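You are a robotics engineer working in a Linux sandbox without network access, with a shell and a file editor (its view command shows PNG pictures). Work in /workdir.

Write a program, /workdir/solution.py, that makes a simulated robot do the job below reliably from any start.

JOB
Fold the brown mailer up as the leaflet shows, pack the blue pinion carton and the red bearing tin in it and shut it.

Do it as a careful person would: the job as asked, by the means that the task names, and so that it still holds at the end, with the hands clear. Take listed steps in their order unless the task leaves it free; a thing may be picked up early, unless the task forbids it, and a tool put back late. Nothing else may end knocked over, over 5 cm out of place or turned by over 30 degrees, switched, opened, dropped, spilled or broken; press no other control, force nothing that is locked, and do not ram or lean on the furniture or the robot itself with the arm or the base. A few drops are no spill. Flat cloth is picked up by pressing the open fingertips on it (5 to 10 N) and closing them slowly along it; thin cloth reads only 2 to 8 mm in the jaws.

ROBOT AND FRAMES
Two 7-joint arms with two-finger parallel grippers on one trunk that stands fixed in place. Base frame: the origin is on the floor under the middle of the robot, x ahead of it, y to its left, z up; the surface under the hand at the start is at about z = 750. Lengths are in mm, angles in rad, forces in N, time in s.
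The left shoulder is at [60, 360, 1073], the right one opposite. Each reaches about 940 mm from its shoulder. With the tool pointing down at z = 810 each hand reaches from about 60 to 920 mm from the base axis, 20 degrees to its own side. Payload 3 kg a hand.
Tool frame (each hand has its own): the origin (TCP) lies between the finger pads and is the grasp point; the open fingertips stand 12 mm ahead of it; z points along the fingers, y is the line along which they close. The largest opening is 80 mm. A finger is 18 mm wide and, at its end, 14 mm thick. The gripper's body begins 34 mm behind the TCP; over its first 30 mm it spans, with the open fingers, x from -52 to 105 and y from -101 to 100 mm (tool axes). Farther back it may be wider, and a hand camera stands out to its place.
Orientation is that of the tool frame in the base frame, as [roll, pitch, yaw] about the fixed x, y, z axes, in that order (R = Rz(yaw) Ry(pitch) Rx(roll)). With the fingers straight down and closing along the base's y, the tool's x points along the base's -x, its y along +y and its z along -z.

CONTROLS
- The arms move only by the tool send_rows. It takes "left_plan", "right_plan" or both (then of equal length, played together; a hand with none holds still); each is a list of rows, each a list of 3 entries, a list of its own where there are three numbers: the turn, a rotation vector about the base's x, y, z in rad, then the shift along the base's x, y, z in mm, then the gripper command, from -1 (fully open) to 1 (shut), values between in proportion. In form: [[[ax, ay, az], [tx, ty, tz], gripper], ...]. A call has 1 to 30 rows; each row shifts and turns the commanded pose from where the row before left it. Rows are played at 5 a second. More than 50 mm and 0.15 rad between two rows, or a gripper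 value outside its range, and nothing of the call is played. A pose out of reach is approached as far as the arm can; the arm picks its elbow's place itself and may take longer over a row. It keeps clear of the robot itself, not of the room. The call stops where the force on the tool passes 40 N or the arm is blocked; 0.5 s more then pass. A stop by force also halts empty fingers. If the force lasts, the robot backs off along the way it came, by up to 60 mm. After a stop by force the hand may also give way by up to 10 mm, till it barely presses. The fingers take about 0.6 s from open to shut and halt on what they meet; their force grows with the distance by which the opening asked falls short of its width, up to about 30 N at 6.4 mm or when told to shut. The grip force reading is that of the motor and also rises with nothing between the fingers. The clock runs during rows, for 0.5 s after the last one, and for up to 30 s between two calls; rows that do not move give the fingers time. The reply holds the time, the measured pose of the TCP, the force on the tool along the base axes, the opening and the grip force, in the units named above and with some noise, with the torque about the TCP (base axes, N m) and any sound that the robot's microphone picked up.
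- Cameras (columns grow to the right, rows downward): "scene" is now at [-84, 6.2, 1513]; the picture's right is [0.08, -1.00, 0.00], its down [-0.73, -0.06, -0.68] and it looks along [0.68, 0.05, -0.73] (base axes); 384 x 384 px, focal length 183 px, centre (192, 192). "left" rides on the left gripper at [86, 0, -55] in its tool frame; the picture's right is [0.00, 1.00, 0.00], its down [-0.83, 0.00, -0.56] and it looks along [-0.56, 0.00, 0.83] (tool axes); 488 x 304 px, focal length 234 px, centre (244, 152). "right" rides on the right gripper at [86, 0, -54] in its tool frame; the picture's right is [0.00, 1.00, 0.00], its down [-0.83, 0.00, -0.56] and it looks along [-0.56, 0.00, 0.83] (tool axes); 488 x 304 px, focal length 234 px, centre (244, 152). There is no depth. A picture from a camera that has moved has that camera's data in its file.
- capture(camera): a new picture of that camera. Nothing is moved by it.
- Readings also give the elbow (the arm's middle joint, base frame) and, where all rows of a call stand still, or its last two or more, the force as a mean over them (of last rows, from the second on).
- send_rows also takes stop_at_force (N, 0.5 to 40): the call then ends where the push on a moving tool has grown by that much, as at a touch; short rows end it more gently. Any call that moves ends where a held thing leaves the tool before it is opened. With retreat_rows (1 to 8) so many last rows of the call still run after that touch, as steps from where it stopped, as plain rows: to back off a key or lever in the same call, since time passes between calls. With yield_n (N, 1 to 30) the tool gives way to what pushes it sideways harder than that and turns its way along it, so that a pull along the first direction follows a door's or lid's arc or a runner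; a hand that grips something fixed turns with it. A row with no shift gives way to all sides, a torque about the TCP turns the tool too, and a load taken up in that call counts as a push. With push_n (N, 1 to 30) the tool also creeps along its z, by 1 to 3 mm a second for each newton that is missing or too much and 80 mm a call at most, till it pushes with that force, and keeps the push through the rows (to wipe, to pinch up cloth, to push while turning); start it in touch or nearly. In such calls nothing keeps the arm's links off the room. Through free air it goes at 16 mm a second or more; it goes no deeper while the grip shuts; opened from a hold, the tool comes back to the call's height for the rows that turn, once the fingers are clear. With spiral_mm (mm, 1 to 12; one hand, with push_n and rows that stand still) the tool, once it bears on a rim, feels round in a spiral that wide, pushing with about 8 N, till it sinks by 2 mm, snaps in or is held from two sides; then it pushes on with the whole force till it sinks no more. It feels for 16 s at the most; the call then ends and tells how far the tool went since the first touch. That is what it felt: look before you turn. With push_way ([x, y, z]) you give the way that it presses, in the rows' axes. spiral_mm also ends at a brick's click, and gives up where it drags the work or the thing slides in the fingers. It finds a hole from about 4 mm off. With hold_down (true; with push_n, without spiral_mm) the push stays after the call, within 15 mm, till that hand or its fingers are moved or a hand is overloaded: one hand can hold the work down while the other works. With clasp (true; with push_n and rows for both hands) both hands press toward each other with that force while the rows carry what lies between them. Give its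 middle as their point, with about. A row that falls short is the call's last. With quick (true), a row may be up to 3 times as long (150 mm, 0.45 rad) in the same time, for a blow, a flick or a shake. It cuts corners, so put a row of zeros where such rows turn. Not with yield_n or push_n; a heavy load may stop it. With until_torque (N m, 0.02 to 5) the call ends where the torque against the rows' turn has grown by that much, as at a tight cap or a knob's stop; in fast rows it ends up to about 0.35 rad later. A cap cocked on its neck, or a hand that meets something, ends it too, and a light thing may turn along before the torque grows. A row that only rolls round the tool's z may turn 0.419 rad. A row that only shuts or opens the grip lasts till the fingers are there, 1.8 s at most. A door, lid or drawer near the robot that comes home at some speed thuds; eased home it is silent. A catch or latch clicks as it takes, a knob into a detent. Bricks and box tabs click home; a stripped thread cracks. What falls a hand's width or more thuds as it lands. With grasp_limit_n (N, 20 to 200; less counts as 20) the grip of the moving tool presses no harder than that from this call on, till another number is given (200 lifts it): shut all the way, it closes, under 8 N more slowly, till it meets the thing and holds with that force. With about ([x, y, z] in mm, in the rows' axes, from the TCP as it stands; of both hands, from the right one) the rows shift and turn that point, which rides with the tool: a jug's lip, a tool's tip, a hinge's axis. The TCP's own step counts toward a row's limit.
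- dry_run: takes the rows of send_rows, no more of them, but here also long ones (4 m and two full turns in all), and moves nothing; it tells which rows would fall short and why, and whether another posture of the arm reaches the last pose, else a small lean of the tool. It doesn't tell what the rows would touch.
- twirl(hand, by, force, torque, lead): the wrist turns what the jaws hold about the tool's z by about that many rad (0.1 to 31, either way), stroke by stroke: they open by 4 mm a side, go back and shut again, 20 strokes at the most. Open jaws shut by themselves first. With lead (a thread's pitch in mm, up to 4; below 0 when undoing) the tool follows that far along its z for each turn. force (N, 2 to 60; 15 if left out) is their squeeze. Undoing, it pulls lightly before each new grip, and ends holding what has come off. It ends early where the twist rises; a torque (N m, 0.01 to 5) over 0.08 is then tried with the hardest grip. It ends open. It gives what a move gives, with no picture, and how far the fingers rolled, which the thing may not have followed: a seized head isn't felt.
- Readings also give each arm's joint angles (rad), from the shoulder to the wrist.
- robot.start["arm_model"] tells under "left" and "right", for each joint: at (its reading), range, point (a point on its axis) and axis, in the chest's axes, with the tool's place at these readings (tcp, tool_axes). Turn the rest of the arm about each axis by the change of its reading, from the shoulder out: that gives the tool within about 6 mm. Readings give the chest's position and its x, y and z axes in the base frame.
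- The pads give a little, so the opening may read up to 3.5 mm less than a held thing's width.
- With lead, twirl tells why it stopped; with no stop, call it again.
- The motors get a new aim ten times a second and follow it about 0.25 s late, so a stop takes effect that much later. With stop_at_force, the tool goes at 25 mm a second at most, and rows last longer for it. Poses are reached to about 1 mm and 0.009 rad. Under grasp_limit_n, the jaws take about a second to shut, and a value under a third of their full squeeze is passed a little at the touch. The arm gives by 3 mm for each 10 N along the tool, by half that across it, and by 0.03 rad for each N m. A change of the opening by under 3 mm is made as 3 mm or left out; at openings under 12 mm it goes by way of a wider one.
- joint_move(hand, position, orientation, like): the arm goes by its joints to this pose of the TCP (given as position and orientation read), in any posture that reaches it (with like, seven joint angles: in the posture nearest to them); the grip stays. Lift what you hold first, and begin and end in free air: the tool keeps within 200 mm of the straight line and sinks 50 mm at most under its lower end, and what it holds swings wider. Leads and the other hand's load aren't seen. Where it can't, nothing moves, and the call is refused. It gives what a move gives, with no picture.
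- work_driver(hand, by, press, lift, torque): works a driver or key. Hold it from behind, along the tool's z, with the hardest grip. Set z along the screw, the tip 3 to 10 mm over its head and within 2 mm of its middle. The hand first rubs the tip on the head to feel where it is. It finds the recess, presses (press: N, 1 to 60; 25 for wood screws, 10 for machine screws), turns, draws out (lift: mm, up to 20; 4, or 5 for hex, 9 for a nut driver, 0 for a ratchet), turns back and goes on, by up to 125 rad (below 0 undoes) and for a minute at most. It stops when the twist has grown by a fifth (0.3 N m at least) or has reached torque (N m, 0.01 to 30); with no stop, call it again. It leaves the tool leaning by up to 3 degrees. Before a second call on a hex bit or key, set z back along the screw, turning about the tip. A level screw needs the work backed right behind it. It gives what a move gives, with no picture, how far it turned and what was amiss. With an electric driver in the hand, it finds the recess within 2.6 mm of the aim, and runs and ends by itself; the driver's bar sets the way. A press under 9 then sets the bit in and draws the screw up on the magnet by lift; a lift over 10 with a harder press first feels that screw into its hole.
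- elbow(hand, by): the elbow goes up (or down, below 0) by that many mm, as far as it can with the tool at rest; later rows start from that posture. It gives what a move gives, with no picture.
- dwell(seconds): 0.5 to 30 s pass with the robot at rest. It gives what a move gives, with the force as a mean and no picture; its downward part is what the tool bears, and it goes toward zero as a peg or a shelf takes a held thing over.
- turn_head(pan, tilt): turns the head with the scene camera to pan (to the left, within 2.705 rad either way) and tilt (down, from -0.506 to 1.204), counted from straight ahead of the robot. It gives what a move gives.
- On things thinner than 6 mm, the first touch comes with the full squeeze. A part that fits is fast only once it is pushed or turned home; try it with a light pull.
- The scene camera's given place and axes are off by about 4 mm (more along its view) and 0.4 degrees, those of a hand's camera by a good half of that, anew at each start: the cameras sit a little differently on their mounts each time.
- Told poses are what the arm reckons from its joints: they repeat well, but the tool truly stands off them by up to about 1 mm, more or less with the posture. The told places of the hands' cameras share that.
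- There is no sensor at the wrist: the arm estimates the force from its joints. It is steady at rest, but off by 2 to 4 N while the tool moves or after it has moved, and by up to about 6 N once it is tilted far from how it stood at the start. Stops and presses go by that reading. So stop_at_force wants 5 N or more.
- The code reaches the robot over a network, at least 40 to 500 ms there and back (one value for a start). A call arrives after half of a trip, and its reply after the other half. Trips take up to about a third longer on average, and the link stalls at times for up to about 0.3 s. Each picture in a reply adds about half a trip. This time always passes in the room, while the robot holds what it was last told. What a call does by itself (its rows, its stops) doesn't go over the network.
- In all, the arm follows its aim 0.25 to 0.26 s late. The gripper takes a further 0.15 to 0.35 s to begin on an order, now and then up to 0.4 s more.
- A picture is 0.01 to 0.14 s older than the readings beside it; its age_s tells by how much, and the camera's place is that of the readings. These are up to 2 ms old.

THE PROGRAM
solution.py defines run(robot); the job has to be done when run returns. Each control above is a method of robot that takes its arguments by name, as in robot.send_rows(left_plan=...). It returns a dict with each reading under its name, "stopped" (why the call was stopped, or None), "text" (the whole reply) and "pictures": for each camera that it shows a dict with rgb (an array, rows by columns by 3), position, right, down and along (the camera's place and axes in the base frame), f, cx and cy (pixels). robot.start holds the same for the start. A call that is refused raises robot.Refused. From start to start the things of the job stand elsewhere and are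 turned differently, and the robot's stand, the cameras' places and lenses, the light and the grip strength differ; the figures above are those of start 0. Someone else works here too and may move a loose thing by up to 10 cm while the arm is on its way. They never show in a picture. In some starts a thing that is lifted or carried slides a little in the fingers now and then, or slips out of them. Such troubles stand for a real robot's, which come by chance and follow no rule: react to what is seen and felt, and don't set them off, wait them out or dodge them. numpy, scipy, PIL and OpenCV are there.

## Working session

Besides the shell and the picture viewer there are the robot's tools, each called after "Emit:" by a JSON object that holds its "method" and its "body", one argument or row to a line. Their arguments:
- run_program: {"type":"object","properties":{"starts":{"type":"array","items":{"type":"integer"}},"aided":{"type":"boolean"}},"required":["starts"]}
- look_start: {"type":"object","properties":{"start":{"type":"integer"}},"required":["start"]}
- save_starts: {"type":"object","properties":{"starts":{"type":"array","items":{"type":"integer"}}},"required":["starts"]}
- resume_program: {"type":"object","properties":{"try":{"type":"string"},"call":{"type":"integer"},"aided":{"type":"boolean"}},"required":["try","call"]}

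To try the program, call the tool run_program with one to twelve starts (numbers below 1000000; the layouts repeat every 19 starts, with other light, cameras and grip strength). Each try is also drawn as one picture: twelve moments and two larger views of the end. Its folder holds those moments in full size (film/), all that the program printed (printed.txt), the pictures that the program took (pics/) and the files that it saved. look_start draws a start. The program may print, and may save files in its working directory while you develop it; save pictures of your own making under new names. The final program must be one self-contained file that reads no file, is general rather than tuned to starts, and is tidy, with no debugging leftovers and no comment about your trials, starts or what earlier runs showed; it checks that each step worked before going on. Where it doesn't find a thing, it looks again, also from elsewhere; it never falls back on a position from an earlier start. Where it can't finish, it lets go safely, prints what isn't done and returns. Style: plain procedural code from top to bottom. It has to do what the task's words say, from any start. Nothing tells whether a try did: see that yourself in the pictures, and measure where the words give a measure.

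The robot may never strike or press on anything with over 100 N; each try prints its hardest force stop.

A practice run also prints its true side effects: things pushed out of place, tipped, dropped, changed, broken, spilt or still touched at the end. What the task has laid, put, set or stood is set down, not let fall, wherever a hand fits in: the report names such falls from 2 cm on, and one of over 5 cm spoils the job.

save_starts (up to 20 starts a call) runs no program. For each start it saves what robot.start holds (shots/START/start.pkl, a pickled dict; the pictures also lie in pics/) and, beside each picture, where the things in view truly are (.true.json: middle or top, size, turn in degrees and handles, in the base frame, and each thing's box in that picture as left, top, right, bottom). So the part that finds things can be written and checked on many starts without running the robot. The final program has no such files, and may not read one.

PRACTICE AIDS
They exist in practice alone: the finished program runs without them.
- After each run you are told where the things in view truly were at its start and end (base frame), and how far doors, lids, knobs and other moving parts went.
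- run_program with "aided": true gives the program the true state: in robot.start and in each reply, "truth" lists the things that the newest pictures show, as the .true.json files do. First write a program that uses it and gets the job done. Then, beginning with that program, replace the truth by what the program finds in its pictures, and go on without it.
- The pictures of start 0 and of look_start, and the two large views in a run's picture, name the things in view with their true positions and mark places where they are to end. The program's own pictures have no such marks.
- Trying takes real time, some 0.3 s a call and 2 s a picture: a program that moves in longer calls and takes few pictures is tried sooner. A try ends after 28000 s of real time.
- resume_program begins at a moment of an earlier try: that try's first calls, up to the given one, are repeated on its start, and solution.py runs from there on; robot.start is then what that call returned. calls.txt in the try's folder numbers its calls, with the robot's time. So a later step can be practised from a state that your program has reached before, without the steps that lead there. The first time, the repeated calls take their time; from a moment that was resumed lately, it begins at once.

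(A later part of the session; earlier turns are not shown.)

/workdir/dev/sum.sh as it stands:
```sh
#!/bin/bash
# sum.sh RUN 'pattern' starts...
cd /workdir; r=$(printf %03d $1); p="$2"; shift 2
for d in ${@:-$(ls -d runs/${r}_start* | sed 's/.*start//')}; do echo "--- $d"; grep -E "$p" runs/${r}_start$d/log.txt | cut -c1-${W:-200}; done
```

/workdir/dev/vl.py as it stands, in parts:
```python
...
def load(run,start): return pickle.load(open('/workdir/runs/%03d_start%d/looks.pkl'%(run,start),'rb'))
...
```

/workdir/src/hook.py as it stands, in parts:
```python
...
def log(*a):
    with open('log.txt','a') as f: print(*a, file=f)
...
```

```bash
cd /workdir; cat > dev/cl.sh <<'EOF'
#!/bin/bash
# cl.sh RUN START FROM TO
cd /workdir; awk -v a=$3 -v b=$4 '$1+0>=a && $1+0<=b' runs/$(printf %03d $1)_start$2/log.txt | sed -E 's/ [lr][fb]e=[0-9]+//g; s/the force on the tool passed its limit at//; s/\(the readings[^|]*//; s/ q[-0-9.,]+//; s/stopped in //' | cut -c1-${W:-150}
EOF
chmod +x dev/cl.sh; dev/cl.sh 45 7 173 190; echo; dev/cl.sh 45 12 256 272; echo; dev/cl.sh 45 15 260 279; head -c 1500 runs/045_start12/calls.txt
```

```text
173 LOOK fold_ears l 0.3s d(0.0 0.3 0.2)n11 F=86+1 B=60-0-0-1+1-1 moved 0.8
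174 crease_inner.J t=351 l p[-28. 216. 110.] F[ 1. -1. -1.] g80 | F=86 B=60 | [ 0. -1.  2.] y-1 t0
175 LOOK crease_inner l 0.1s d(0.2 0.0 0.1)n13 F=86+1 B=60-0-1-1+1-1 moved 0.4
176 pry t=353 l p[-28. 225.  16.] F[ 0. -1. -1.] g12 | F=86 B=60 | [ 0. -0.  2.] y-0 t0
177 pry t=355 l p[-28. 225.  12.] F[ 0. -2.  6.] g11 | F=86 B=60 | [ 0. -0.  2.] y-0 t0
178 pry t=356 l p[-28. 225.  13.] F[ 1. -1.  0.] g12 | F=86 B=60 | [ 0. -0.  1.] y-0 t0
179 pry t=358 l p[-28. 220.  13.] F[1. 7. 2.] g12 | F=87 B=60 | [ 0. -1.  2.] y-0 t0
180 pry t=360 l p[-28. 219.  13.] F[1. 8. 9.] g12 | F=87 B=60 | [-1. -1.  1.] y-0 t0
181 pry t=363 l p[-28. 184.  61.] F[ 1.  0. -1.] g12 | F=87 B=60 | [ 0. -0.  2.] y-0 t0
182 pry t=365 l p[-28. 225.  44.] F[ 0. -1. -1.] g12 | F=87 B=60 | [-1. -0.  1.] y-0 t0
183 GLANCE left inner wall 4 1.1
184 pry t=367 l p[-28. 224.  17.] F[ 1. -1.  0.] g12 | F=87 B=60 | [-1. -0.  1.] y-0 t0
185 pry t=368 l p[-28. 225.  13.] F[ 1. -1. -0.] g12 | F=87 B=60 | [-1. -0.  2.] y-0 t0
186 pry t=369 l p[-27. 219.  12.] F[1. 8. 0.] g12 | F=87 B=60 | [-1. -1.  1.] y-0 t0
187 pry t=371 l p[-27. 219.  12.] F[2. 8. 8.] g12 | F=87 B=60 | [-1. -2.  1.] y-0 t0
188 pry t=374 l p[-28. 185.  61.] F[2. 1. 1.] g12 | F=87 B=60 lT=12 lI=54 | [-1. -2.  1.] y-0 t0
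189 pry t=376 l p[-29. 225.  44.] F[ 1. -2. -0.] g12 | F=87 B=60 lI=24 | [ 0. -0.  2.] y-0 t0
190 GLANCE left inner wall 25 23.8

256 crease_inner.J t=462 l p[-28. 215. 110.] F[-0.  0.  1.] g80 | F=87 B=60 | [0. 1. 2.] y0 t0
257 LOOK crease_inner l 0.1s d(0.0 -0.5 0.1)n13 F=87+1 B=60-1-2-2+2-0 moved 0.1
258 pry t=464 l p[-27. 225.  15.] F[-1.  2. -0.] g12 | F=87 B=60 | [0. 1. 2.] y0 t0
259 pry t=466 l p[-28. 225.  12.] F[-3.  2.  6.] g12 | F=87 B=60 | [0. 1. 2.] y0 t0
260 pry t=467 l p[-28. 225.  13.] F[-1.  1. -0.] g12 | F=87 B=60 | [0. 1. 2.] y0 t0
261 pry t=468 l p[-28. 220.  12.] F[-0.  9.  1.] g12 | F=87 B=60 | [ 0. -1.  2.] y-1 t0
262 pry t=470 l p[-27. 220.  12.] F[-3. 11. 10.] g12 | F=87 B=60 | [ 0. -1.  2.] y-1 t0
263 pry t=473 l p[-28. 185.  61.] F[-1.  2. -1.] g12 | F=87 B=60 | [ 0. -0.  2.] y-1 t0
264 pry t=475 l p[-28. 226.  44.] F[-1.  1.  0.] g12 | F=87 B=60 | [ 0. -0.  2.] y0 t0
265 GLANCE left inner wall 4 1.3
266 pry t=476 l p[-28. 224.  17.] F[ 1.  1. -1.] g12 | F=87 B=60 | [ 0. -0.  1.] y0 t0
267 pry t=478 l p[-28. 225.  13.] F[ 0.  1. -0.] g12 | F=87 B=60 | [ 0. -0.  2.] y0 t0
268 pry t=479 l p[-28. 220.  12.] F[ 1. 10.  0.] g12 | F=87 B=60 | [ 0. -1.  2.] y-1 t0
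269 pry t=480 l p[-27. 220.  12.] F[ 0. 11.  6.] g12 | F=87 B=60 | [ 0. -1.  1.] y-1 t0
270 pry t=483 l p[-28. 185.  61.] F[1. 4. 0.] g12 | F=87 B=60 lT=12 lI=54 | [ 0. -2.  1.] y-1 t0
271 pry t=485 l p[-28. 226.  43.] F[-0.  0. -1.] g12 | F=87 B=60 lI=24 | [ 0. -0.  2.] y-1 t0
272 GLANCE left inner wall 25 23.7

260 crease_inner.J t=462 r p[ -28. -215.  110.] F[-1. -1.  2.] g80 | F=88 B=89 lO=90 lT=93 lI=87 | [-0.  1.  2.] y-1 t1
261 LOOK crease_inner r 0.2s d(-1.4 0.3 0.4)n12 F=88-1 B=89+0 L=-47-2-1 lO=90-1 lT=93-2 lI=87+3-1 moved 2.5
262 pry t=464 r p[ -29. -225.   16.] F[-0. -1.  2.] g12 | F=88 B=89 lO=90 lT=93 lI=87 | [ 2. -0.  2.] y-1 t1
263 pry t=466 r p[ -28. -225.   12.] F[-1. -2.  8.] g12 | F=88 B=89 lO=90 lT=93 lI=87 | [ 2. -0.  2.] y-1 t1
264 pry t=467 r p[ -28. -224.   14.] F[-1. -1.  1.] g12 | F=88 B=89 lO=90 lT=93 lI=87 | [ 2. -0.  2.] y-1 t1
265 pry t=468 r p[ -27. -220.   12.] F[ 0. -9.  3.] g12 | F=88 B=89 lO=90 lT=93 lI=87 | [2. 2. 2.] y0 t1
266 pry t=470 r p[ -27. -220.   12.] F[  2. -10.  10.] g12 | F=88 B=89 lO=90 lT=93 lI=87 | [2. 2. 2.] y0 t1
267 pry t=473 r p[ -28. -185.   60.] F[ 0. -0.  2.] g12 | F=88 B=89 lO=90 lT=93 lI=87 | [ 2. -0.  3.] y-1 t1
268 pry t=474 r p[ -28. -226.   43.] F[-1. -1.  2.] g12 | F=88 B=89 lO=90 lT=92 lI=87 | [ 2. -0.  3.] y-1 t1
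269 GLANCE right inner wall 5 1.3
270 pry t=476 r p[ -28. -225.   16.] F[0. 0. 2.] g12 | F=88 B=89 lO=90 lT=92 lI=87 | [ 2. -0.  3.] y-1 t1
271 pry t=477 r p[ -28. -225.   13.] F[-0.  0.  2.] g12 | F=88 B=89 lO=90 lT=92 lI=87 | [ 2. -0.  3.] y-1 t1
272 pry t=478 r p[ -28. -219.   12.] F[-1. -0.  2.] g12 STOP row 4 (right hand):  40 N | F=88 B=89 lO=90 lT=92 lI=87 | [2. 1. 3.] y0 t1
273 pry t=479 l p[-51.  55.  53.] F[-3.  3. 10.] g3 | F=88 B=89 lO=90 lT=92 lI=87 | [2. 1. 2.] y0 t1
274 pry t=480 r p[ -28. -219.   13.] F[-1. -3.  3.] g12 | F=88 B=89 lO=90 lT=92 lI=87 | [3. 1. 2.] y0 t1
275 pry t=481 r p[ -28. -219.   12.] F[-0. -7.  3.] g12 | F=88 B=89 lO=90 lT=92 lI=87 | [3. 1. 3.] y0 t1
276 pry t=483 r p[ -28. -219.   12.] F[-2. -9. 12.] g12 | F=88 B=89 lO=90 lT=92 lI=87 | [3. 1. 3.] y0 t1
277 pry t=485 r p[ -27. -186.   61.] F[ 0. -3.  3.] g12 | F=87 B=89 lO=90 lT=92 lI=87 rT=12 rI=53 | [3. 3. 2.] y0 t0
278 pry t=487 r p[ -28. -226.   44.] F[0. 1. 1.] g12 | F=88 B=89 lO=90 lT=92 lI=87 rI=23 | [3. 2. 2.] y0 t1
279 GLANCE right inner wall 24 22.9
1 6.2 s joint_move
2 8.7 s joint_move
3 9.8 s dwell
4 10.0 s capture
5 13.5 s joint_move
6 14.7 s dwell
7 14.8 s capture
8 16.8 s joint_move
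9 18.0 s dwell
10 18.2 s capture
11 21.1 s joint_move
12 24.7 s joint_move
13 25.9 s dwell
14 26.1 s capture
15 29.5 s joint_move
16 30.7 s dwell
17 30.9 s capture
18 32.4 s joint_move
19 33.6 s dwell
20 33.8 s capture
21 36.7 s joint_move
22 40.6 s joint_move
23 40.8 s capture
24 44.2 s joint_move
25 45.8 s send_rows
26 46.0 s capture
27 47.4 s send_rows
28 49.7 s send_rows
29 51.2 s send_rows
30 53.7 s joint_move
31 53.9 s capture
32 55.8 s send_rows
33 57.7 s send_rows
34 58.8 s send_rows
35 59.9 s send_rows
36 60.9 s send_rows
37 62.0 s send_rows
38 63.5 s send_rows
39 65.0 s send_rows
40 67.7 s send_rows
41 69.4 s send_rows
42 69.6 s capture
43 71.2 s send_rows
44 74.1 s send_rows
45 78.8 s dwell
46 81.9 s send_rows
47 88.8 s joint_move
48 90.7 s send_rows
49 92.9 s send_rows
50 94.2 s send_rows
51 96.7 s joint_move
52 96.9 s capture
53 97.2 s capture
54 97.7 s capture
55 97.9 s capture
56 98.2 s capture
57 101.6 s joint_move
58 101.8 s capture
59 103.9 s joint_move
60 105.4 s send_rows
61 105.6 s capture
62 107.2 s send_rows
63 109.9 s send_rows
64 110.1 s capture
65 112.5 s send_rows
66 112.7 s capture
67 113.8 s send_rows
68 115.8 s send_rows
69 117.1 s send_rows
70 120.0 s joint_move
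71 120.2 s capture
72 126.1 s joint_move
73 127.6 s send_rows
74 128.9 s send_rows
75 129.1 s capture
76 130.6 s send_rows
77 132.5 s send_rows
78 
```

```bash
cd /workdir; ls runs/045_start3/film; cat start0/pics/000_left.json | head -c 600; ls runs | head -60 | tr '\n' ' '
```

```text
00_0s.png
01_28s.png
02_53s.png
03_77s.png
04_103s.png
05_129s.png
06_172s.png
07_216s.png
08_274s.png
09_342s.png
10_432s.png
11_517s.png
{"position": [541.2, 202.8, 1138.7], "right": [-0.0, 1.0, -0.0009], "down": [0.826, 0.0005, 0.5636], "along": [0.5636, -0.0008, -0.826], "f": 234.3, "cx": 244.0, "cy": 152.0, "age_s": 0.044}002_start0 003_start5 004_start5 005_start5 006_start5 007_start5 008_start5 009_start12 009_start5 010_start5 011_start12 011_start5 012_start12 012_start13 012_start16 012_start5 013_start0 014_start12 014_start13 014_start5 015_start12 015_start13 015_start5 016_start12 016_start13 016_start5 017_start5 018_start12 018_start13 018_start5 019_start12 019_start13 019_start5 020_start17 020_start5 021_start5 022_start5 023_start5 024_start5 025_start5 026_start5 027_start5 028_start5 029_start5 030_start5 031_start5 032_start5 033_start5 034_start5 035_start5 036_start5 037_start5 038_start5 039_start5 040_start0 040_start1 040_start5 041_start0 041_start1 041_start4 
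```

```bash
cd /workdir; dev/cl.sh 45 6 304 330 | sed 's/lO=90//'; W=210 dev/sum.sh 45 'ITEM.*\(\[|SLIPPED' 0 6 | tail -24
```

```text
304 raise_side t=538 r p[  20. -160.  200.] F[ 0.  0. -1.] g80 | F=87 B=88  lI=88 rT=7 rI=37 | [-0.  1.  2.] y0 t0
305 LOOK raise_side r 0.2s d(-0.4 -1.3 -0.0)n9 F=87+1 B=88+0-6-1 -1 lT=92-2 lI=88+2-0 rT=7+4 rI=37-3 moved 1.3
306 roll_side.J t=542 r p[   0. -187.  169.] F[-0.  0.  2.] g80 | F=87 B=88  lT=92 lI=88 rT=7 rI=37 | [1. 1. 2.] y-0 t0
307 roll_side t=543 r p[   0. -187.  169.] F[-0. -0.  2.] g55 | F=87 B=88  lT=92 lI=88 rT=7 rI=37 | [1. 1. 2.] y-0 t0
308 roll_side t=545 r p[   0. -187.   81.] F[ 3. -1.  2.] g55 | F=87 B=88  lT=92 lI=88 rO=49 rT=7 rI=37 | [1. 1. 2.] y-0 t0
309 roll_side t=549 r p[ -0. -79.  79.] F[-1. -3.  2.] g55 | F=88  lT=92 lI=88 rO=87 rT=9 rI=55 | [1. 2. 2.] y-0 t0
310 roll_side t=552 r p[  1. -66.  66.] F[1. 1. 0.] g45 | F=88 B=88  lT=92 lI=88 rO=86 rT=13 rI=98 | [1. 2. 2.] y-0 t0
311 roll_side t=555 r p[ -0. -73.  42.] F[-1.  1.  2.] g24 | F=87 B=88  lT=92 lI=88 rO=90 rT=19 rI=137 | [-0.  0.  2.] y-0 t0
312 let_front t=556 l p[-54.  56.  52.] F[-0. -2. -1.] g3 | F=87 B=88  lT=92 lI=88 rO=90 rT=19 rI=137 | [-0.  1.  2.] y-0 t0
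313 let_front t=558 l p[-54.  56.  54.] F[-1.  1. -0.] g40 | F=88 B=88  lT=92 lI=88 rO=90 rT=18 rI=137 | [-0. -1.  1.] y-0 t0
314 let_front t=559 l p[-54.  87. 144.] F[-1.  2. -1.] g40 | F=88 B=88  lT=92 lI=88 rO=90 rT=18 rI=137 | [-0. -1.  2.] y-0 t0
315 roll_side t=561 r p[  1. -78.  42.] F[ 0. -0.  4.] g17 | F=88 B=88  lT=92 lI=88 rO=90 rT=33 rI=131 | [ 1. -2.  1.] y-0 t0
316 roll_side t=564 r p[  1. -81.  35.] F[1. 0. 6.] g16 | F=88 B=88  lT=92 lI=88 rO=90 rT=47 rI=125 | [-0. -4.  1.] y-0 t0
317 roll_side t=566 r p[  0. -83.  34.] F[ 1. -2.  4.] g13 | F=88 B=88  lT=92 lI=88 rO=90 rT=52 rI=123 | [-0. -4.  1.] y-0 t0
318 roll_side t=568 r p[  1. -82.  34.] F[ 1. -2.  3.] g10 | F=88 B=88  lT=92 lI=88 rO=90 rT=59 rI=120 | [-0. -2.  1.] y-0 t0
319 roll_side t=570 r p[  1. -82.  33.] F[-2. -5. 18.] g11 | F=88 B=88  lT=92 lI=88 rO=90 rT=61 rI=119 | [-0. -2.  1.] y-0 t0
320 roll_side t=572 r p[  1. -81.  32.] F[-4. -4. 25.] g11 | F=88 B=88  lT=92 lI=88 rO=90 rT=63 rI=117 | [ 1. -2.  2.] y-0 t0
321 roll_side t=573 r p[  1. -82.  31.] F[-6. -8. 26.] g11 | F=88 B=88  lT=92 lI=88 rO=90 rT=81 rI=100 | [ 1. -2.  2.] y-0 t0 heard: click
322 roll_side t=574 r p[  2. -81.  30.] F[-7. -8. 30.] g11 | F=89 B=89  lT=91 lI=88 rO=90 rT=84 rI=97 | [ 1. -2.  2.] y-0 t1
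323 roll_side t=576 r p[ -0. -82.  32.] F[-1. -1.  1.] g10 | F=89 B=89  lT=91 lI=88 rO=90 rT=84 rI=96 | [-1. -3.  3.] y-0 t1
324 roll_side t=578 r p[ -0. -82.  33.] F[-1. -1. -0.] g36 | F=89 B=89  lT=91 lI=88 rO=90 rT=82 rI=97 | [-1. -3.  1.] y-0 t0
325 roll_side t=580 r p[  0. -78. 113.] F[-0. -0. -1.] g36 | F=89 B=89 L=-46  lT=91 rO=90 rT=82 rI=97 | [-1. -3.  1.] y-0 t0
326 fold_right_side.J t=582 l p[ 20. 160. 200.] F[-1. -1. -0.] g40 | F=89 B=89 L=-46 t=20 lT=91 rO=90 rT=82 rI=97 | [-1. -3.  1.] y-0 t0
327 fold_right_side t=584 l p[ 20. 160. 200.] F[-1. -1. -0.] g80 | F=89 B=89 L=-46 t=20 lT=91 rO=90 rT=82 rI=97 | [-1. -3.  1.] y-0 t0
328 fold_right_side.J t=587 r p[  20. -160.  200.] F[-1. -1. -1.] g36 |  lT=91 lI=88 rO=90 rT=82 rI=97 | [-1. -3.  1.] y-0 t0
329 fold_right_side t=589 r p[  20. -160.  200.] F[-1. -0. -1.] g80 |  lT=91 lI=88 rO=90 rT=82 rI=97 | [-1. -3.  1.] y-0 t0
57 ITEM red bearing tin [ 555.4 -277.4   10.    -0. ] ([555.0, -276.0, 758.0], -87.0, 0)
322 ITEM blue pinion carton [515.8 219.4   0.   17.1] ([514.0, 220.0, 759.0], 17.0, 0)
327 ITEM blue pinion carton [515.3 219.3   0.   17.4] ([514.0, 220.0, 759.0], 17.0, 0)
329 ITEM blue pinion carton [515.4 219.4   0.   17.2] ([514.0, 220.0, 759.0], 17.0, 0)
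336 SLIPPED 1.3 (array([ 0.6, -0.5, 10.7]), 0)
342 ITEM blue pinion carton [469.2 -38.1   3.    0.1] ([469.0, -39.0, 762.0], 0.0, 0)
347 ITEM red bearing tin [ 555.4 -277.    10.    -0. ] ([555.0, -276.0, 758.0], -87.0, 0)
352 ITEM red bearing tin [ 555.3 -277.    10.    -0. ] ([555.0, -276.0, 758.0], -87.0, 0)
354 ITEM red bearing tin [ 555.2 -276.4   10.     0. ] ([555.0, -276.0, 758.0], -87.0, 0)
360 SLIPPED 3.8 (array([ 0.6,  0.5, 11.4]), 5)
366 ITEM red bearing tin [467.7 -93.9  13.   -0. ] ([466.0, -95.0, 761.0], -177.0, 0)
--- 6
57 ITEM blue pinion carton [648.3 218.    0.  -16.2] ([649.0, 218.0, 759.0], -16.0, 0)
57 ITEM red bearing tin [ 717.8 -246.6   10.     0. ] ([718.0, -246.0, 758.0], -92.0, 0)
336 ITEM blue pinion carton [648.9 217.1   0.  -16.2] ([649.0, 218.0, 759.0], -16.0, 0)
341 ITEM blue pinion carton [648.  218.4   0.  -16.5] ([649.0, 218.0, 759.0], -16.0, 0)
343 ITEM blue pinion carton [647.4 218.3   0.  -16.5] ([649.0, 218.0, 759.0], -16.0, 0)
349 SLIPPED 1.4 (array([-1. , -0.4, 11.9]), 0)
355 ITEM blue pinion carton [503.5 -22.4   3.   -0.1] ([504.0, -23.0, 762.0], 1.0, 0)
360 ITEM red bearing tin [ 717.8 -246.4   10.     0. ] ([718.0, -246.0, 758.0], -92.0, 0)
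365 ITEM red bearing tin [ 716.6 -245.7   10.    -0. ] ([718.0, -246.0, 758.0], -92.0, 0)
367 ITEM red bearing tin [ 716.8 -245.6   10.    -0. ] ([718.0, -246.0, 758.0], -92.0, 0)
373 SLIPPED -0.1 (array([ 0.1, -0.1, 12. ]), 5)
379 ITEM red bearing tin [504.4 -78.2  13.   -0. ] ([505.0, -80.0, 761.0], 179.0, 0)
```

```bash
cd /workdir; for s in 0 7 12 13 15 8 6; do echo "--- $s"; grep -E "STOP" runs/045_start$s/log.txt | sed -E 's/the force on the tool passed its limit at//; s/\(the readings[^|]*//; s/ q[-0-9.,]+//; s/stopped in //; s/\|.*//' | cut -c1-130 | grep -v pry; tail -3 runs/045_start$s/log.txt | grep LOOK | cut -c1-200; done; dev/cl.sh 45 0 425 470 | sed -E 's/ [lr][OTI]=[0-9]+//g'
```

```text
--- 0
105 lift_lid t=161 l p[216.  40.  28.] F[-1.  0.  1.] g3 STOP row 9 (right hand):  40 N 
234 roll_side t=414 l p[ 1. 72. 45.] F[1. 1. 0.] g24 STOP row 11 (right hand):  40 N 
238 roll_side t=420 l p[-0. 78. 36.] F[ 1. -0.  2.] g15 STOP row 6 (left hand): the held thing left the tool; the commanded pose i
302 roll_side t=535 r p[  1. -82.  34.] F[0. 1. 2.] g13 STOP row 2 (right hand): the held thing left the tool; the commanded pose 
454 LOOK shut_lid lr 0.5s d(0.7 0.1 -0.1)n11 F=89+1 B=91-1 L=92-2 t=88-0 lfe=89-8 lO=90+0 lT=91-1 lI=89+1 lw=89-0 rO=90+1 rT=90+0 rI=90+0 rw=89-2 moved 1.1
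--- 7
241 roll_side t=478 l p[ 0. 79. 35.] F[-0. -1.  1.] g15 STOP row 7 (left hand): the held thing left the tool; the commanded pose i
471 LOOK shut_lid lr 0.5s d(0.4 -0.4 0.3)n10 F=89+0 B=91-1 L=91-1 t=88-0 lO=90-2 lT=85+5 lI=94-4 lw=89-0 rO=90-1 rT=92-2 rI=88+2 rw=92-1 moved 11.2
--- 12
322 roll_side t=583 l p[ 1. 80. 35.] F[-1.  1. -0.] g15 STOP row 7 (left hand): the held thing left the tool; the commanded pose i
333 roll_side t=599 l p[ 2. 82. 29.] F[1. 1. 3.] g11 STOP row 2 (left hand):  40 N 
388 roll_side t=712 r p[ -0. -82.  34.] F[-1.  0.  1.] g12 STOP row 4 (right hand): the held thing left the tool; the commanded po
530 shut_lid t=968 r p[-21. -15.  89.] F[1. 1. 2.] g47 STOP row 13 (right hand): the held thing left the tool; the commanded pose 
542 LOOK shut_lid lr 0.5s d(-0.1 -1.2 0.0)n11 F=89+0 B=91-1 L=92-0 t=88-0 lfe=89-7 lO=90-2 lT=90-0 lI=89+1 lw=90+1 rO=90+0 rT=91-1 rI=89+1 rw=89-1 moved 3.5
--- 13
116 fold_back t=214 l p[110. 103.  97.] F[-2.  1. -1.] g51 STOP row 1 (right hand):  40 N 
234 roll_side t=451 l p[-1. 79. 34.] F[-1. -1.  0.] g15 STOP row 7 (left hand): the held thing left the tool; the commanded pose i
438 shut_lid t=839 r p[-21. -14.  89.] F[0. 0. 2.] g48 STOP row 13 (right hand): the held thing left the tool; the commanded pose 
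450 LOOK shut_lid lr 0.5s d(0.3 0.3 0.2)n11 F=89+0 B=91-1 L=92-2 t=88-0 lfe=89-8 lO=90-1 lT=89+1 lI=90+0 lw=90-1 rO=90-1 rT=87+3 rI=92-2 rw=91+0 moved 2.5
--- 15
48 release t=85 r p[ 35. -14.  18.] F[-0. -1.  2.] g80 STOP row 2 (right hand):  40 N 
236 roll_side t=425 l p[ 1. 78. 37.] F[-1. -1. -1.] g15 STOP row 5 (left hand): the held thing left the tool; the commanded pose i
309 roll_side t=552 r p[  1. -82.  36.] F[1. 0. 3.] g10 STOP row 4 (right hand): the held thing left the tool; the commanded pose 
366 set_down t=636 r p[  97. -219.  106.] F[ 0. -0.  1.] g0 STOP row 7 (right hand): the held thing left the tool; the commanded p
480 LOOK shut_lid lr 0.5s d(-0.0 -0.2 0.2)n10 F=89+0 B=91-1 L=92-1 t=88-0 lO=90-1 lT=91-1 lI=89+2 lw=89-1 rO=90-0 rT=91-2 rI=88+2 rw=94-2 moved 3.2
--- 8
230 roll_side t=483 l p[ 1. 79. 35.] F[-1. -2.  3.] g15 STOP row 7 (left hand): the held thing left the tool; the commanded pose i
320 roll_side t=656 r p[  3. -76.  44.] F[1. 2. 4.] g17 STOP row 7 (right hand):  41 N 
321 roll_side t=660 r p[  3. -76.  45.] F[1. 0. 2.] g13 STOP row 14 (right hand):  40 N 
468 LOOK shut_lid lr 0.5s d(-0.1 -0.7 0.0)n11 F=89+0 B=91-1 L=92-7 t=88-46 lfe=89-8 lO=90-1 lT=91-1 lI=89+1 lw=90-1 rO=90-0 rT=94-5 rI=85+5 rw=91+0 moved 2.6
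--- 6
116 lift_lid t=178 l p[217.  40.  27.] F[-1.  0. -1.] g3 STOP row 8 (right hand):  40 N 
122 lift_lid t=193 l p[174.  38. 141.] F[-0.  1.  2.] g40 STOP row 1 (right hand):  40 N 
252 roll_side t=443 l p[-1. 80. 36.] F[-0. -0.  2.] g14 STOP row 6 (left hand): the held thing left the tool; the commanded pose i
458 shut_lid t=820 r p[-21. -15.  90.] F[-2. -2.  2.] g49 STOP row 14 (right hand): the held thing left the tool; the commanded po
470 LOOK shut_lid lr 0.5s d(-0.2 -0.9 -0.0)n11 F=89+0 B=91-1 L=92-7 t=88-47 lfe=89-8 lO=90-2 lT=90-0 lI=89+1 lw=89-0 rO=90+1 rT=81+9 rI=99-9 rw=89-0 moved 11.8
425 let_tuck t=736 r p[ 28. -55. 188.] F[ 2. -2.  4.] g3 | F=90 B=90 L=21 t=42 lw=89 rw=87 | [-1.  3. 16.] y1 t17
426 let_tuck t=739 r p[ 28. -55. 188.] F[ 2. -1. -1.] g50 | F=90 B=90 t=45 lw=89 rw=87 | [-4.  2.  1.] y1 t0
427 let_tuck t=740 r p[  -3. -133.  218.] F[ 2. -1. -2.] g50 | F=90 B=90 t=45 lw=89 rw=87 | [-4.  2.  1.] y1 t0
428 fold_lid_flaps.J t=744 l p[ 20. 189. 260.] F[ 0. -1. -0.] g55 | F=90 B=90 t=45 lw=89 rw=87 | [-4.  2.  1.] y1 
429 fold_lid_flaps t=745 l p[ 20. 190. 260.] F[ 1. -1. -1.] g80 | F=90 B=90 t=45 lw=89 rw=87 | [-4.  2.  1.] y1 t0
430 fold_lid_flaps.J t=749 r p[  20. -190.  260.] F[-0.  0.  1.] g50 | F=90 B=90 t=45 lw=89 rw=87 | [-4.  2.  1.] 
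431 fold_lid_flaps t=750 r p[  20. -190.  260.] F[ 0.  0. -0.] g80 | F=90 B=90 t=45 lw=89 rw=87 | [-4.  2.  1.] y1
433 LOOK fold_lid_flaps lr 0.3s d(1.6 -1.5 0.1)n7 L=1+3 t=45-4-7+0-1+2 lw=89+0-8+1+0+1 rw=87-0 moved 3.4
434 shut_lid.J t=754 l p[ -0. 133. 130.] F[ 0. -2.  1.] g80 | F=90 B=90 t=45 lw=89 rw=87 | [-2.  2.  1.] y-0 t0
435 shut_lid t=756 l p[  0. 133. 130.] F[-1. -2.  0.] g0 | F=90 B=90 t=45 lw=89 rw=87 | [-2.  2.  1.] y-0 t0
436 shut_lid t=758 l p[ 0. 94. 74.] F[ 0. -1.  0.] g0 | F=90 B=90 t=45 lw=89 rw=87 | [-2.  2.  1.] y-0 t0
437 shut_lid t=760 l p[ 0. 94. 72.] F[-2.  0. 23.] g0 | F=90 B=90 t=45 lw=89 rw=87 | [-2.  2.  1.] y-0 t0
438 shut_lid.J t=762 r p[ 76. -15. 276.] F[-2. -0. -2.] g80 | F=90 B=90 t=45 lw=89 rw=87 | [-2.  2.  1.] y-0 t0
439 shut_lid t=763 r p[ 76. -15. 226.] F[-1. -1. -1.] g80 | F=90 B=90 t=45 lw=89 rw=87 | [-2.  2.  1.] y-0 t0
440 shut_lid t=766 r p[ 23. -15. 172.] F[ 0. -0.  1.] g80 | F=90 B=90 L=21 t=82 lw=89 rw=87 | [-2.  2.  1.] y-0 t0
441 shut_lid t=769 r p[  2. -15. 126.] F[-3.  0.  1.] g80 | F=90 B=90 L=48 t=112 lw=89 rw=88 | [-1.  2.  1.] y-0 t0
442 shut_lid t=771 r p[ -6. -15. 105.] F[-1. -1.  1.] g80 | F=90 B=90 L=59 t=111 lw=89 rw=88 | [-1.  2.  1.] y-0 t0
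443 shut_lid t=772 r p[ -8. -16.  93.] F[-3. -1.  1.] g80 | F=90 B=90 L=64 t=110 lw=89 rw=88 | [-1.  2.  1.] y-0 t0
444 shut_lid t=776 r p[-23. -15.  89.] F[ 4. -1.  1.] g49 | F=90 L=65 t=115 lw=89 rw=88 | [-1.  1.  1.] y-0 t0
445 shut_lid t=780 r p[-38. -14.  84.] F[ 3. -2.  1.] g80 | F=90 L=66 t=105 lw=89 rw=88 | [-2.  1.  1.] y-0 t0
446 shut_lid t=784 r p[-42. -14.  62.] F[ 1. -1.  3.] g80 | F=89 L=92 t=88 lw=89 rw=89 | [-2.  1.  1.] y-0 t0
447 shut_lid t=785 r p[-44. -14. 141.] F[ 2.  0. -1.] g80 | F=89 B=91 L=92 t=88 lw=89 rw=89 | [-2.  1.  1.] y-0 t0
448 release t=786 l p[ 0. 94. 77.] F[ 0. -3. -0.] g0 | F=89 B=91 L=92 t=88 lw=89 rw=89 | [-2. -0.  1.] y-0 t0
449 release t=788 l p[  0.  94. 177.] F[ 0. -4. -1.] g0 | F=89 B=91 L=92 t=88 lw=89 rw=89 | [-2. -0.  1.] y-0 t0
450 shut_lid.J t=791 l p[ 20. 160. 200.] F[-1. -2.  1.] g0 | F=89 B=91 L=92 t=88 lw=89 rw=89 | [-2. -0.  1.] y-0 t0
451 shut_lid t=792 l p[ 20. 160. 200.] F[-1. -2.  1.] g80 | F=89 B=91 L=92 t=88 lw=89 rw=89 | [-2. -0.  1.] y-0 t0
452 shut_lid.J t=795 r p[  20. -160.  200.] F[ 0. -0. -2.] g80 | B=91 L=92 lw=89 rw=89 | [-2. -0.  1.] y-0 t0
454 LOOK shut_lid lr 0.5s d(0.7 0.1 -0.1)n11 F=89+1 B=91-1 L=92-2 t=88-0-8+0-1+1 lw=89-0+1+0+0 rw=89-2 moved 1.1
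```

```bash
cd /workdir; for s in 0 7 13 15; do echo "--- $s"; grep -B4 -A0 -E "let_tuck" runs/045_start$s/log.txt | tail -7 | sed -E 's/ [lr][OTI]=[0-9]+//g; s/ [lr][fb]e=[0-9]+//g' | cut -c1-150; done; dev/cl.sh 45 15 360 388 | sed -E 's/ [lr][OTI]=[0-9]+//g'
```

```text
--- 0
421 fold_wing t=731 l p[ 50. 173. 181.] F[-0. -4. -0.] g55 | F=90 B=91 L=-13 t=61 lw=89 rw=87 | [-7. -2.  1.] y2 t0
422 LOOK fold_wing l 0.2s d(2.9 0.2 -0.0)n11 F=90+0 B=91-2 L=-13+5 t=61-7-6-0-1+2 lw=89-1+1-0+1 rw=87+3 moved 7.0
423 swing_tuck t=734 r p[ -7. -56. 179.] F[-0. -5. 15.] g3 | F=90 B=91 L=9 t=54 lw=89 rw=87 | [-4.  2.  2.] y1 t0
424 swing_tuck t=736 r p[ 28. -55. 188.] F[ 2. -3.  4.] g3 | F=90 B=90 L=21 t=42 lw=89 rw=87 | [-1.  2. 17.] y1 t17
425 let_tuck t=736 r p[ 28. -55. 188.] F[ 2. -2.  4.] g3 | F=90 B=90 L=21 t=42 lw=89 rw=87 | [-1.  3. 16.] y1 t17
426 let_tuck t=739 r p[ 28. -55. 188.] F[ 2. -1. -1.] g50 | F=90 B=90 t=45 lw=89 rw=87 | [-4.  2.  1.] y1 t0
427 let_tuck t=740 r p[  -3. -133.  218.] F[ 2. -1. -2.] g50 | F=90 B=90 t=45 lw=89 rw=87 | [-4.  2.  1.] y1 t0
--- 7
438 fold_wing t=850 l p[ 50. 173. 181.] F[-1. -3. -4.] g55 | F=90 B=91 L=-5 t=46 lw=88 rw=92 | [-1.  0.  1.] y0 t0
439 LOOK fold_wing l 0.3s d(0.1 -0.4 -0.1)n9 B=91-1 L=-5+2 t=46-3-1+4-4 lw=88-0-7-0-3+3 rw=92-2 moved 1.8
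440 swing_tuck t=854 r p[ -8. -55. 176.] F[-1. -2.  7.] g3 | F=90 B=91 L=9 t=51 lw=88 rw=92 | [-13.   1.   1.] y-0 t0
441 swing_tuck t=856 r p[ 29. -56. 186.] F[-1. -1.  2.] g3 | B=91 L=-8 t=51 lw=88 rw=92 | [-9.  0.  3.] y1 t1
442 let_tuck t=857 r p[ 29. -56. 186.] F[-1. -1.  2.] g3 | B=91 L=-8 t=51 lw=88 rw=92 | [-9.  0.  3.] y1 t1
443 let_tuck t=859 r p[ 29. -56. 186.] F[-1. -1.  2.] g50 | B=91 L=-9 t=49 lw=88 rw=92 | [-9.  0.  1.] y1 t0
444 let_tuck t=860 r p[  -4. -133.  218.] F[-0. -1.  0.] g50 | L=-9 t=49 lw=88 rw=92 | [-9.  0.  1.] y1 t0
--- 13
415 fold_wing t=790 l p[ 50. 173. 181.] F[-0. -0.  1.] g55 | F=90 B=91 L=-3 t=45 lw=91 rw=91 | [-1. -0.  1.] y1 t0
416 LOOK fold_wing l 0.3s d(0.9 -0.5 -0.3)n9 B=91-1 L=-3+3 t=45-2-1+0+1 lw=91-2-7-0+2-2 rw=91-0 moved 0.5
417 swing_tuck t=793 r p[ -8. -55. 176.] F[-1. -1.  4.] g3 | F=90 B=91 L=11 t=48 lw=91 rw=91 | [-9.  3.  1.] y-0 t0
418 swing_tuck t=795 r p[ 29. -55. 186.] F[-1. -1.  1.] g3 | B=91 L=-6 t=49 lw=91 rw=91 | [-5.  3.  2.] y-0 t1
419 let_tuck t=796 r p[ 29. -55. 186.] F[-2. -1.  1.] g3 | B=91 L=-6 t=49 lw=91 rw=91 | [-5.  3.  2.] y-0 t1
420 let_tuck t=798 r p[ 29. -55. 186.] F[-2. -1.  1.] g50 | B=91 L=-6 t=48 lw=91 rw=91 | [-5.  3.  1.] y-0 t0
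421 let_tuck t=800 r p[  -3. -134.  218.] F[ 0. -0. -0.] g50 | L=-6 t=48 lw=91 rw=91 | [-5.  3.  1.] y-0 t0
--- 15
447 fold_wing t=777 l p[ 50. 174. 181.] F[-1.  1. -3.] g55 | F=90 B=91 L=-4 t=46 lw=89 rw=94 | [-2.  2.  1.] y1 t0
448 LOOK fold_wing l 0.2s d(1.6 -0.5 -0.2)n10 F=90-0 B=91-1 L=-4+2 t=46-3-1-1 lw=89-1-7-1-3+3 rw=94-1 moved 0.7
449 swing_tuck t=780 r p[ -8. -54. 175.] F[2. 0. 3.] g3 | F=90 B=91 L=8 t=51 lw=89 rw=94 | [-19.   1.   1.] y-1 t0
450 swing_tuck t=782 r p[ 28. -55. 186.] F[ 2. -1.  0.] g3 | B=91 L=-9 t=50 lw=89 rw=94 | [-10.   0.   4.] y-1 t2
451 let_tuck t=782 r p[ 28. -55. 186.] F[ 2. -1.  0.] g3 | B=91 L=-9 t=50 lw=89 rw=94 | [-10.   0.   4.] y-1 t2
452 let_tuck t=785 r p[ 28. -55. 186.] F[ 2. -1.  0.] g50 | B=91 L=-9 t=48 lw=89 rw=94 | [-11.   0.   1.] y-1 t0
453 let_tuck t=786 r p[  -4. -132.  219.] F[ 2. -1.  1.] g50 | L=-9 t=48 lw=89 rw=94 | [-11.   0.   1.] y-1 t0
360 pick_up t=628 r p[ 215. -218.   49.] F[-0.  0.  2.] g66 | B=89 L=-46 t=20 | [0. 0. 1.] y0 t0
361 ITEM red bearing tin [ 718.5 -160.9   10.    -0. ] ([719.0, -160.0, 758.0], -73.0, 0)
362 pick_up t=630 r p[ 214. -218.   21.] F[1. 1. 2.] g66 | B=89 L=-46 t=20 | [0. 0. 1.] y0 t0
363 pick_up t=632 r p[ 214. -218.   21.] F[1. 1. 2.] g49 | B=89 L=-46 t=20 | [0. 0. 1.] y0 t0
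364 set_down t=633 r p[ 214. -218.   51.] F[0. 1. 1.] g49 | B=89 L=-46 t=20 | [0. 0. 1.] y0 t0
365 set_down t=634 r p[ 214. -218.  105.] F[-1.  0.  1.] g49 | B=89 L=-46 t=20 | [0. 0. 1.] y0 t0
366 set_down t=636 r p[  97. -219.  106.] F[ 0. -0.  1.] g0 STOP row 7 (right hand): the held thing left the tool; the commanded pose is now the measu
367 pack t=638 r p[  97. -219.  106.] F[-0.  1.  2.] g80 | B=89 L=-46 t=20 | [0. 0. 1.] y0 t0
368 pack t=639 r p[  96. -218.  150.] F[-0.  1.  1.] g80 | B=89 L=-46 t=20 | [0. 0. 1.] y0 t0
369 seek_item.J t=641 l p[-20. 240. 270.] F[-1.  1.  1.] g80 | B=89 L=-46 t=20 | [0. 0. 1.] y0 t0
370 seek_item.J t=646 r p[ -38. -339.  270.] F[ 0. -0.  2.] g80 | F=89 B=89 L=-46 t=20 | [0. 0. 1.] y0 t0
373 ITEM red bearing tin [ 625.2 -157.5   10.     0. ] ([625.0, -158.0, 758.0], -111.0, 0)
375 LOOK pack lr 0.4s d(-0.2 -0.4 -0.2)n6 F=89-0 L=-46-3 t=20+5-9-2-2+3-3 moved 0.2
376 pick_up.J t=651 r p[ 121. -212.  150.] F[-2. -0.  2.] g80 | B=89 L=-46 t=20 | [0. 0. 1.] y0 t0
377 pick_up t=653 r p[ 121. -212.  150.] F[-2. -0.  2.] g66 | B=89 L=-46 t=20 | [0. 0. 1.] y0 t0
378 ITEM red bearing tin [ 624.5 -159.4   10.    -0. ] ([625.0, -158.0, 758.0], -111.0, 0)
379 pick_up t=655 r p[ 120. -214.   48.] F[1. 1. 1.] g66 | B=89 L=-46 t=20 | [0. 0. 1.] y0 t0
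380 ITEM red bearing tin [ 624. -159.   10.    0.] ([625.0, -158.0, 758.0], -111.0, 0)
381 pick_up t=656 r p[ 119. -214.   20.] F[-0.  0.  3.] g66 | B=89 L=-46 t=20 | [0. 0. 1.] y0 t0
382 pick_up t=658 r p[ 119. -214.   21.] F[-0.  0.  2.] g49 | B=89 L=-46 t=20 | [0. 0. 1.] y0 t0
383 set_down t=660 r p[ 120. -213.   51.] F[1. 1. 2.] g49 | B=89 L=-46 t=20 | [0. 0. 1.] y0 t0
384 set_down t=661 r p[ 119. -213.  106.] F[-0.  0.  0.] g49 | B=89 L=-46 t=20 | [0. 0. 1.] y0 t0
385 set_down t=666 r p[  3. -27. 104.] F[-0. -0.  1.] g49 | F=89 B=89 L=-46 t=20 | [0. 0. 1.] y0 t0
386 SLIPPED 2.5 (array([ 0.7,  0.2, 12.5]), 5)
387 set_down t=669 r p[  1. -28.  42.] F[-0.  0.  2.] g49 | F=89 B=89 L=-46 | [0. 0. 1.] y0 t0
388 set_down t=670 r p[  1. -26.  42.] F[-1. -0.  2.] g54 | F=89 B=89 L=-46 | [0. 0. 1.] y0 t0
```

```bash
cd /workdir; for s in 0 3 7 12 13 15 8 6; do echo "--- $s"; grep -E "SURVEY" runs/045_start$s/log.txt | cut -c1-60; grep -E "ITEM" runs/045_start$s/log.txt | sed -E 's/ITEM (blue|red) [a-z ]+ \[[^]]*\]/\1/; s/\.0//g' | tr '\n' ' ' | cut -c1-620; echo; grep LOOK runs/045_start$s/log.txt | awk '$NF>6{printf "%s %s %s; ", $1,$3,$NF}'; echo; done; python3 - <<'E'
import json,glob
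for s in (0,3,7,12,13,15,8,6):
    d={}
    for f in glob.glob(f'/workdir/shots/{s}/pics/*.true.json'):
        j=json.load(open(f)); 
        for t in (j if isinstance(j,list) else j.get('things',j)):
            if t['name'] in('brown mailer','blue pinion carton','red bearing tin'): d[t['name'][:5]]=t['centre'][:2]
    print(s,d)
E
```

```text
--- 0
SURVEY [380.1 -48.7 -20. ] d [ 1.3  0.  -0.1] [-1.75, 0.71, 
57 blue ([514, 220, 759], 17, 0) 57 red ([555, -276, 758], -87, 0) 322 blue ([514, 220, 759], 17, 0) 327 blue ([514, 220, 759], 17, 0) 329 blue ([514, 220, 759], 17, 0) 342 blue ([469, -39, 762], 0, 0) 347 red ([555, -276, 758], -87, 0) 352 red ([555, -276, 758], -87, 0) 354 red ([555, -276, 758], -87, 0) 366 red ([466, -95, 761], -177, 0) 

391 fold_wing 16.9; 401 fold_wing 9.0; 412 fold_wing 8.8; 422 fold_wing 7.0; 
--- 3
SURVEY [437.6  78.1  -5.1] d [1. 1. 0.] [-0.26, 3.33, 2.76, 
66 blue ([544, 240, 759], -3, 0) 66 red ([576, -269, 758], -84, 0) 

231 take_stock LOST; 244 take_stock LOST; 
--- 7
SURVEY [374.4  25.7  16.9] d [-0.2  0.7  0.2] [-1.66, 1.21, 
54 blue ([540, 234, 759], -2, 0) 54 red ([524, -238, 758], -92, 0) 327 blue ([540, 234, 759], -2, 0) 345 blue ([540, 234, 759], -2, 0) 347 blue ([540, 234, 759], -2, 0) 359 blue ([463, -1, 762], 1, 0) 364 red ([524, -239, 758], -91, 0) 369 red ([524, -239, 758], -91, 0) 371 red ([524, -239, 758], -91, 0) 383 red ([462, -57, 761], 179, 0) 

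450 fold_lid_flaps 8.1; 471 shut_lid 11.2; 
--- 12
SURVEY [438.3 -44.2  11.1] d [-0.5  0.3  0.1] [-2.28, 0.37, 
56 blue ([525, 243, 759], -1, 0) 56 red ([568, -238, 758], -78, 0) 409 blue ([525, 243, 759], -1, 0) 414 blue ([525, 243, 759], -1, 0) 416 blue ([525, 243, 759], -1, 0) 428 blue ([473, -1, 762], 1, 0) 433 red ([568, -238, 758], -78, 0) 438 red ([568, -238, 758], -78, 0) 440 red ([568, -238, 758], -78, 0) 452 red ([471, -57, 761], -168, 0) 


--- 13
SURVEY [473.3 -68.9   7.2] d [-0.6  0.   0. ] [3.07, 1.6, 1.
53 blue ([568, 216, 759], -15, 0) 53 red ([614, -249, 758], -67, 0) 317 blue ([568, 216, 759], -15, 0) 322 blue ([568, 216, 759], -15, 0) 324 blue ([568, 216, 759], -15, 0) 336 blue ([468, -25, 762], 1, 0) 341 red ([614, -249, 758], -67, 0) 346 red ([614, -249, 758], -67, 0) 348 red ([614, -249, 758], -67, 0) 360 red ([467, -82, 761], -157, 0) 

109 lift_lid 11.3; 127 fold_back 10.9; 
--- 15
SURVEY [511.4  77.  -17.2] d [-0.6  0.2  0.3] [0.69, 1.05, 0
56 blue ([643, 332, 759], 18, 0) 56 red ([667, -140, 758], -75, 0) 330 blue ([643, 332, 759], 18, 0) 335 blue ([643, 332, 759], 18, 0) 337 blue ([643, 332, 759], 18, 0) 349 blue ([500, 77, 762], 2, 0) 354 red ([719, -160, 758], -73, 0) 359 red ([719, -160, 758], -73, 0) 361 red ([719, -160, 758], -73, 0) 373 red ([625, -158, 758], -111, 0) 378 red ([625, -158, 758], -111, 0) 380 red ([625, -158, 758], -111, 0) 392 red ([499, 22, 761], 159, 0) 

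417 fold_wing 6.3; 438 fold_wing 6.6; 459 fold_lid_flaps 10.5; 
--- 8
SURVEY [543.6   0.4  19.7] d [-0.5 -0.1  0. ] [-0.7, -0.93, 
55 blue ([703, 262, 759], 29, 0) 55 red ([700, -222, 758], -89, 0) 337 blue ([703, 262, 759], 29, 0) 342 blue ([703, 262, 759], 29, 0) 344 blue ([703, 262, 759], 29, 0) 356 blue ([499, 14, 762], 1, 0) 361 red ([700, -222, 758], -89, 0) 366 red ([700, -222, 758], -89, 0) 368 red ([700, -222, 758], -89, 0) 380 red ([500, -42, 761], -179, 0) 

107 lift_lid 6.1; 294 crease_inner 7.1; 447 fold_lid_flaps 8.3; 
--- 6
SURVEY [525.4 -29.  -17.7] d [-0.6  0.  -0.1] [-1.32, -1.56,
57 blue ([649, 218, 759], -16, 0) 57 red ([718, -246, 758], -92, 0) 336 blue ([649, 218, 759], -16, 0) 341 blue ([649, 218, 759], -16, 0) 343 blue ([649, 218, 759], -16, 0) 355 blue ([504, -23, 762], 1, 0) 360 red ([718, -246, 758], -92, 0) 365 red ([718, -246, 758], -92, 0) 367 red ([718, -246, 758], -92, 0) 379 red ([505, -80, 761], 179, 0) 

446 fold_lid_flaps 6.5; 470 shut_lid 11.8; 
0 {'brown': [379.0, -49.0], 'blue ': [514.0, 220.0], 'red b': [555.0, -276.0]}
3 {'brown': [437.0, 77.0], 'blue ': [540.0, 242.0], 'red b': [576.0, -269.0]}
7 {'brown': [375.0, 25.0], 'blue ': [540.0, 234.0], 'red b': [524.0, -238.0]}
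12 {'brown': [439.0, -45.0], 'blue ': [525.0, 243.0], 'red b': [568.0, -238.0]}
13 {'brown': [474.0, -69.0], 'blue ': [568.0, 216.0], 'red b': [614.0, -249.0]}
15 {'brown': [512.0, 77.0], 'blue ': [643.0, 332.0], 'red b': [667.0, -140.0]}
8 {'brown': [544.0, 1.0], 'blue ': [703.0, 262.0], 'red b': [700.0, -222.0]}
6 {'brown': [526.0, -29.0], 'blue ': [649.0, 218.0], 'red b': [718.0, -246.0]}
```

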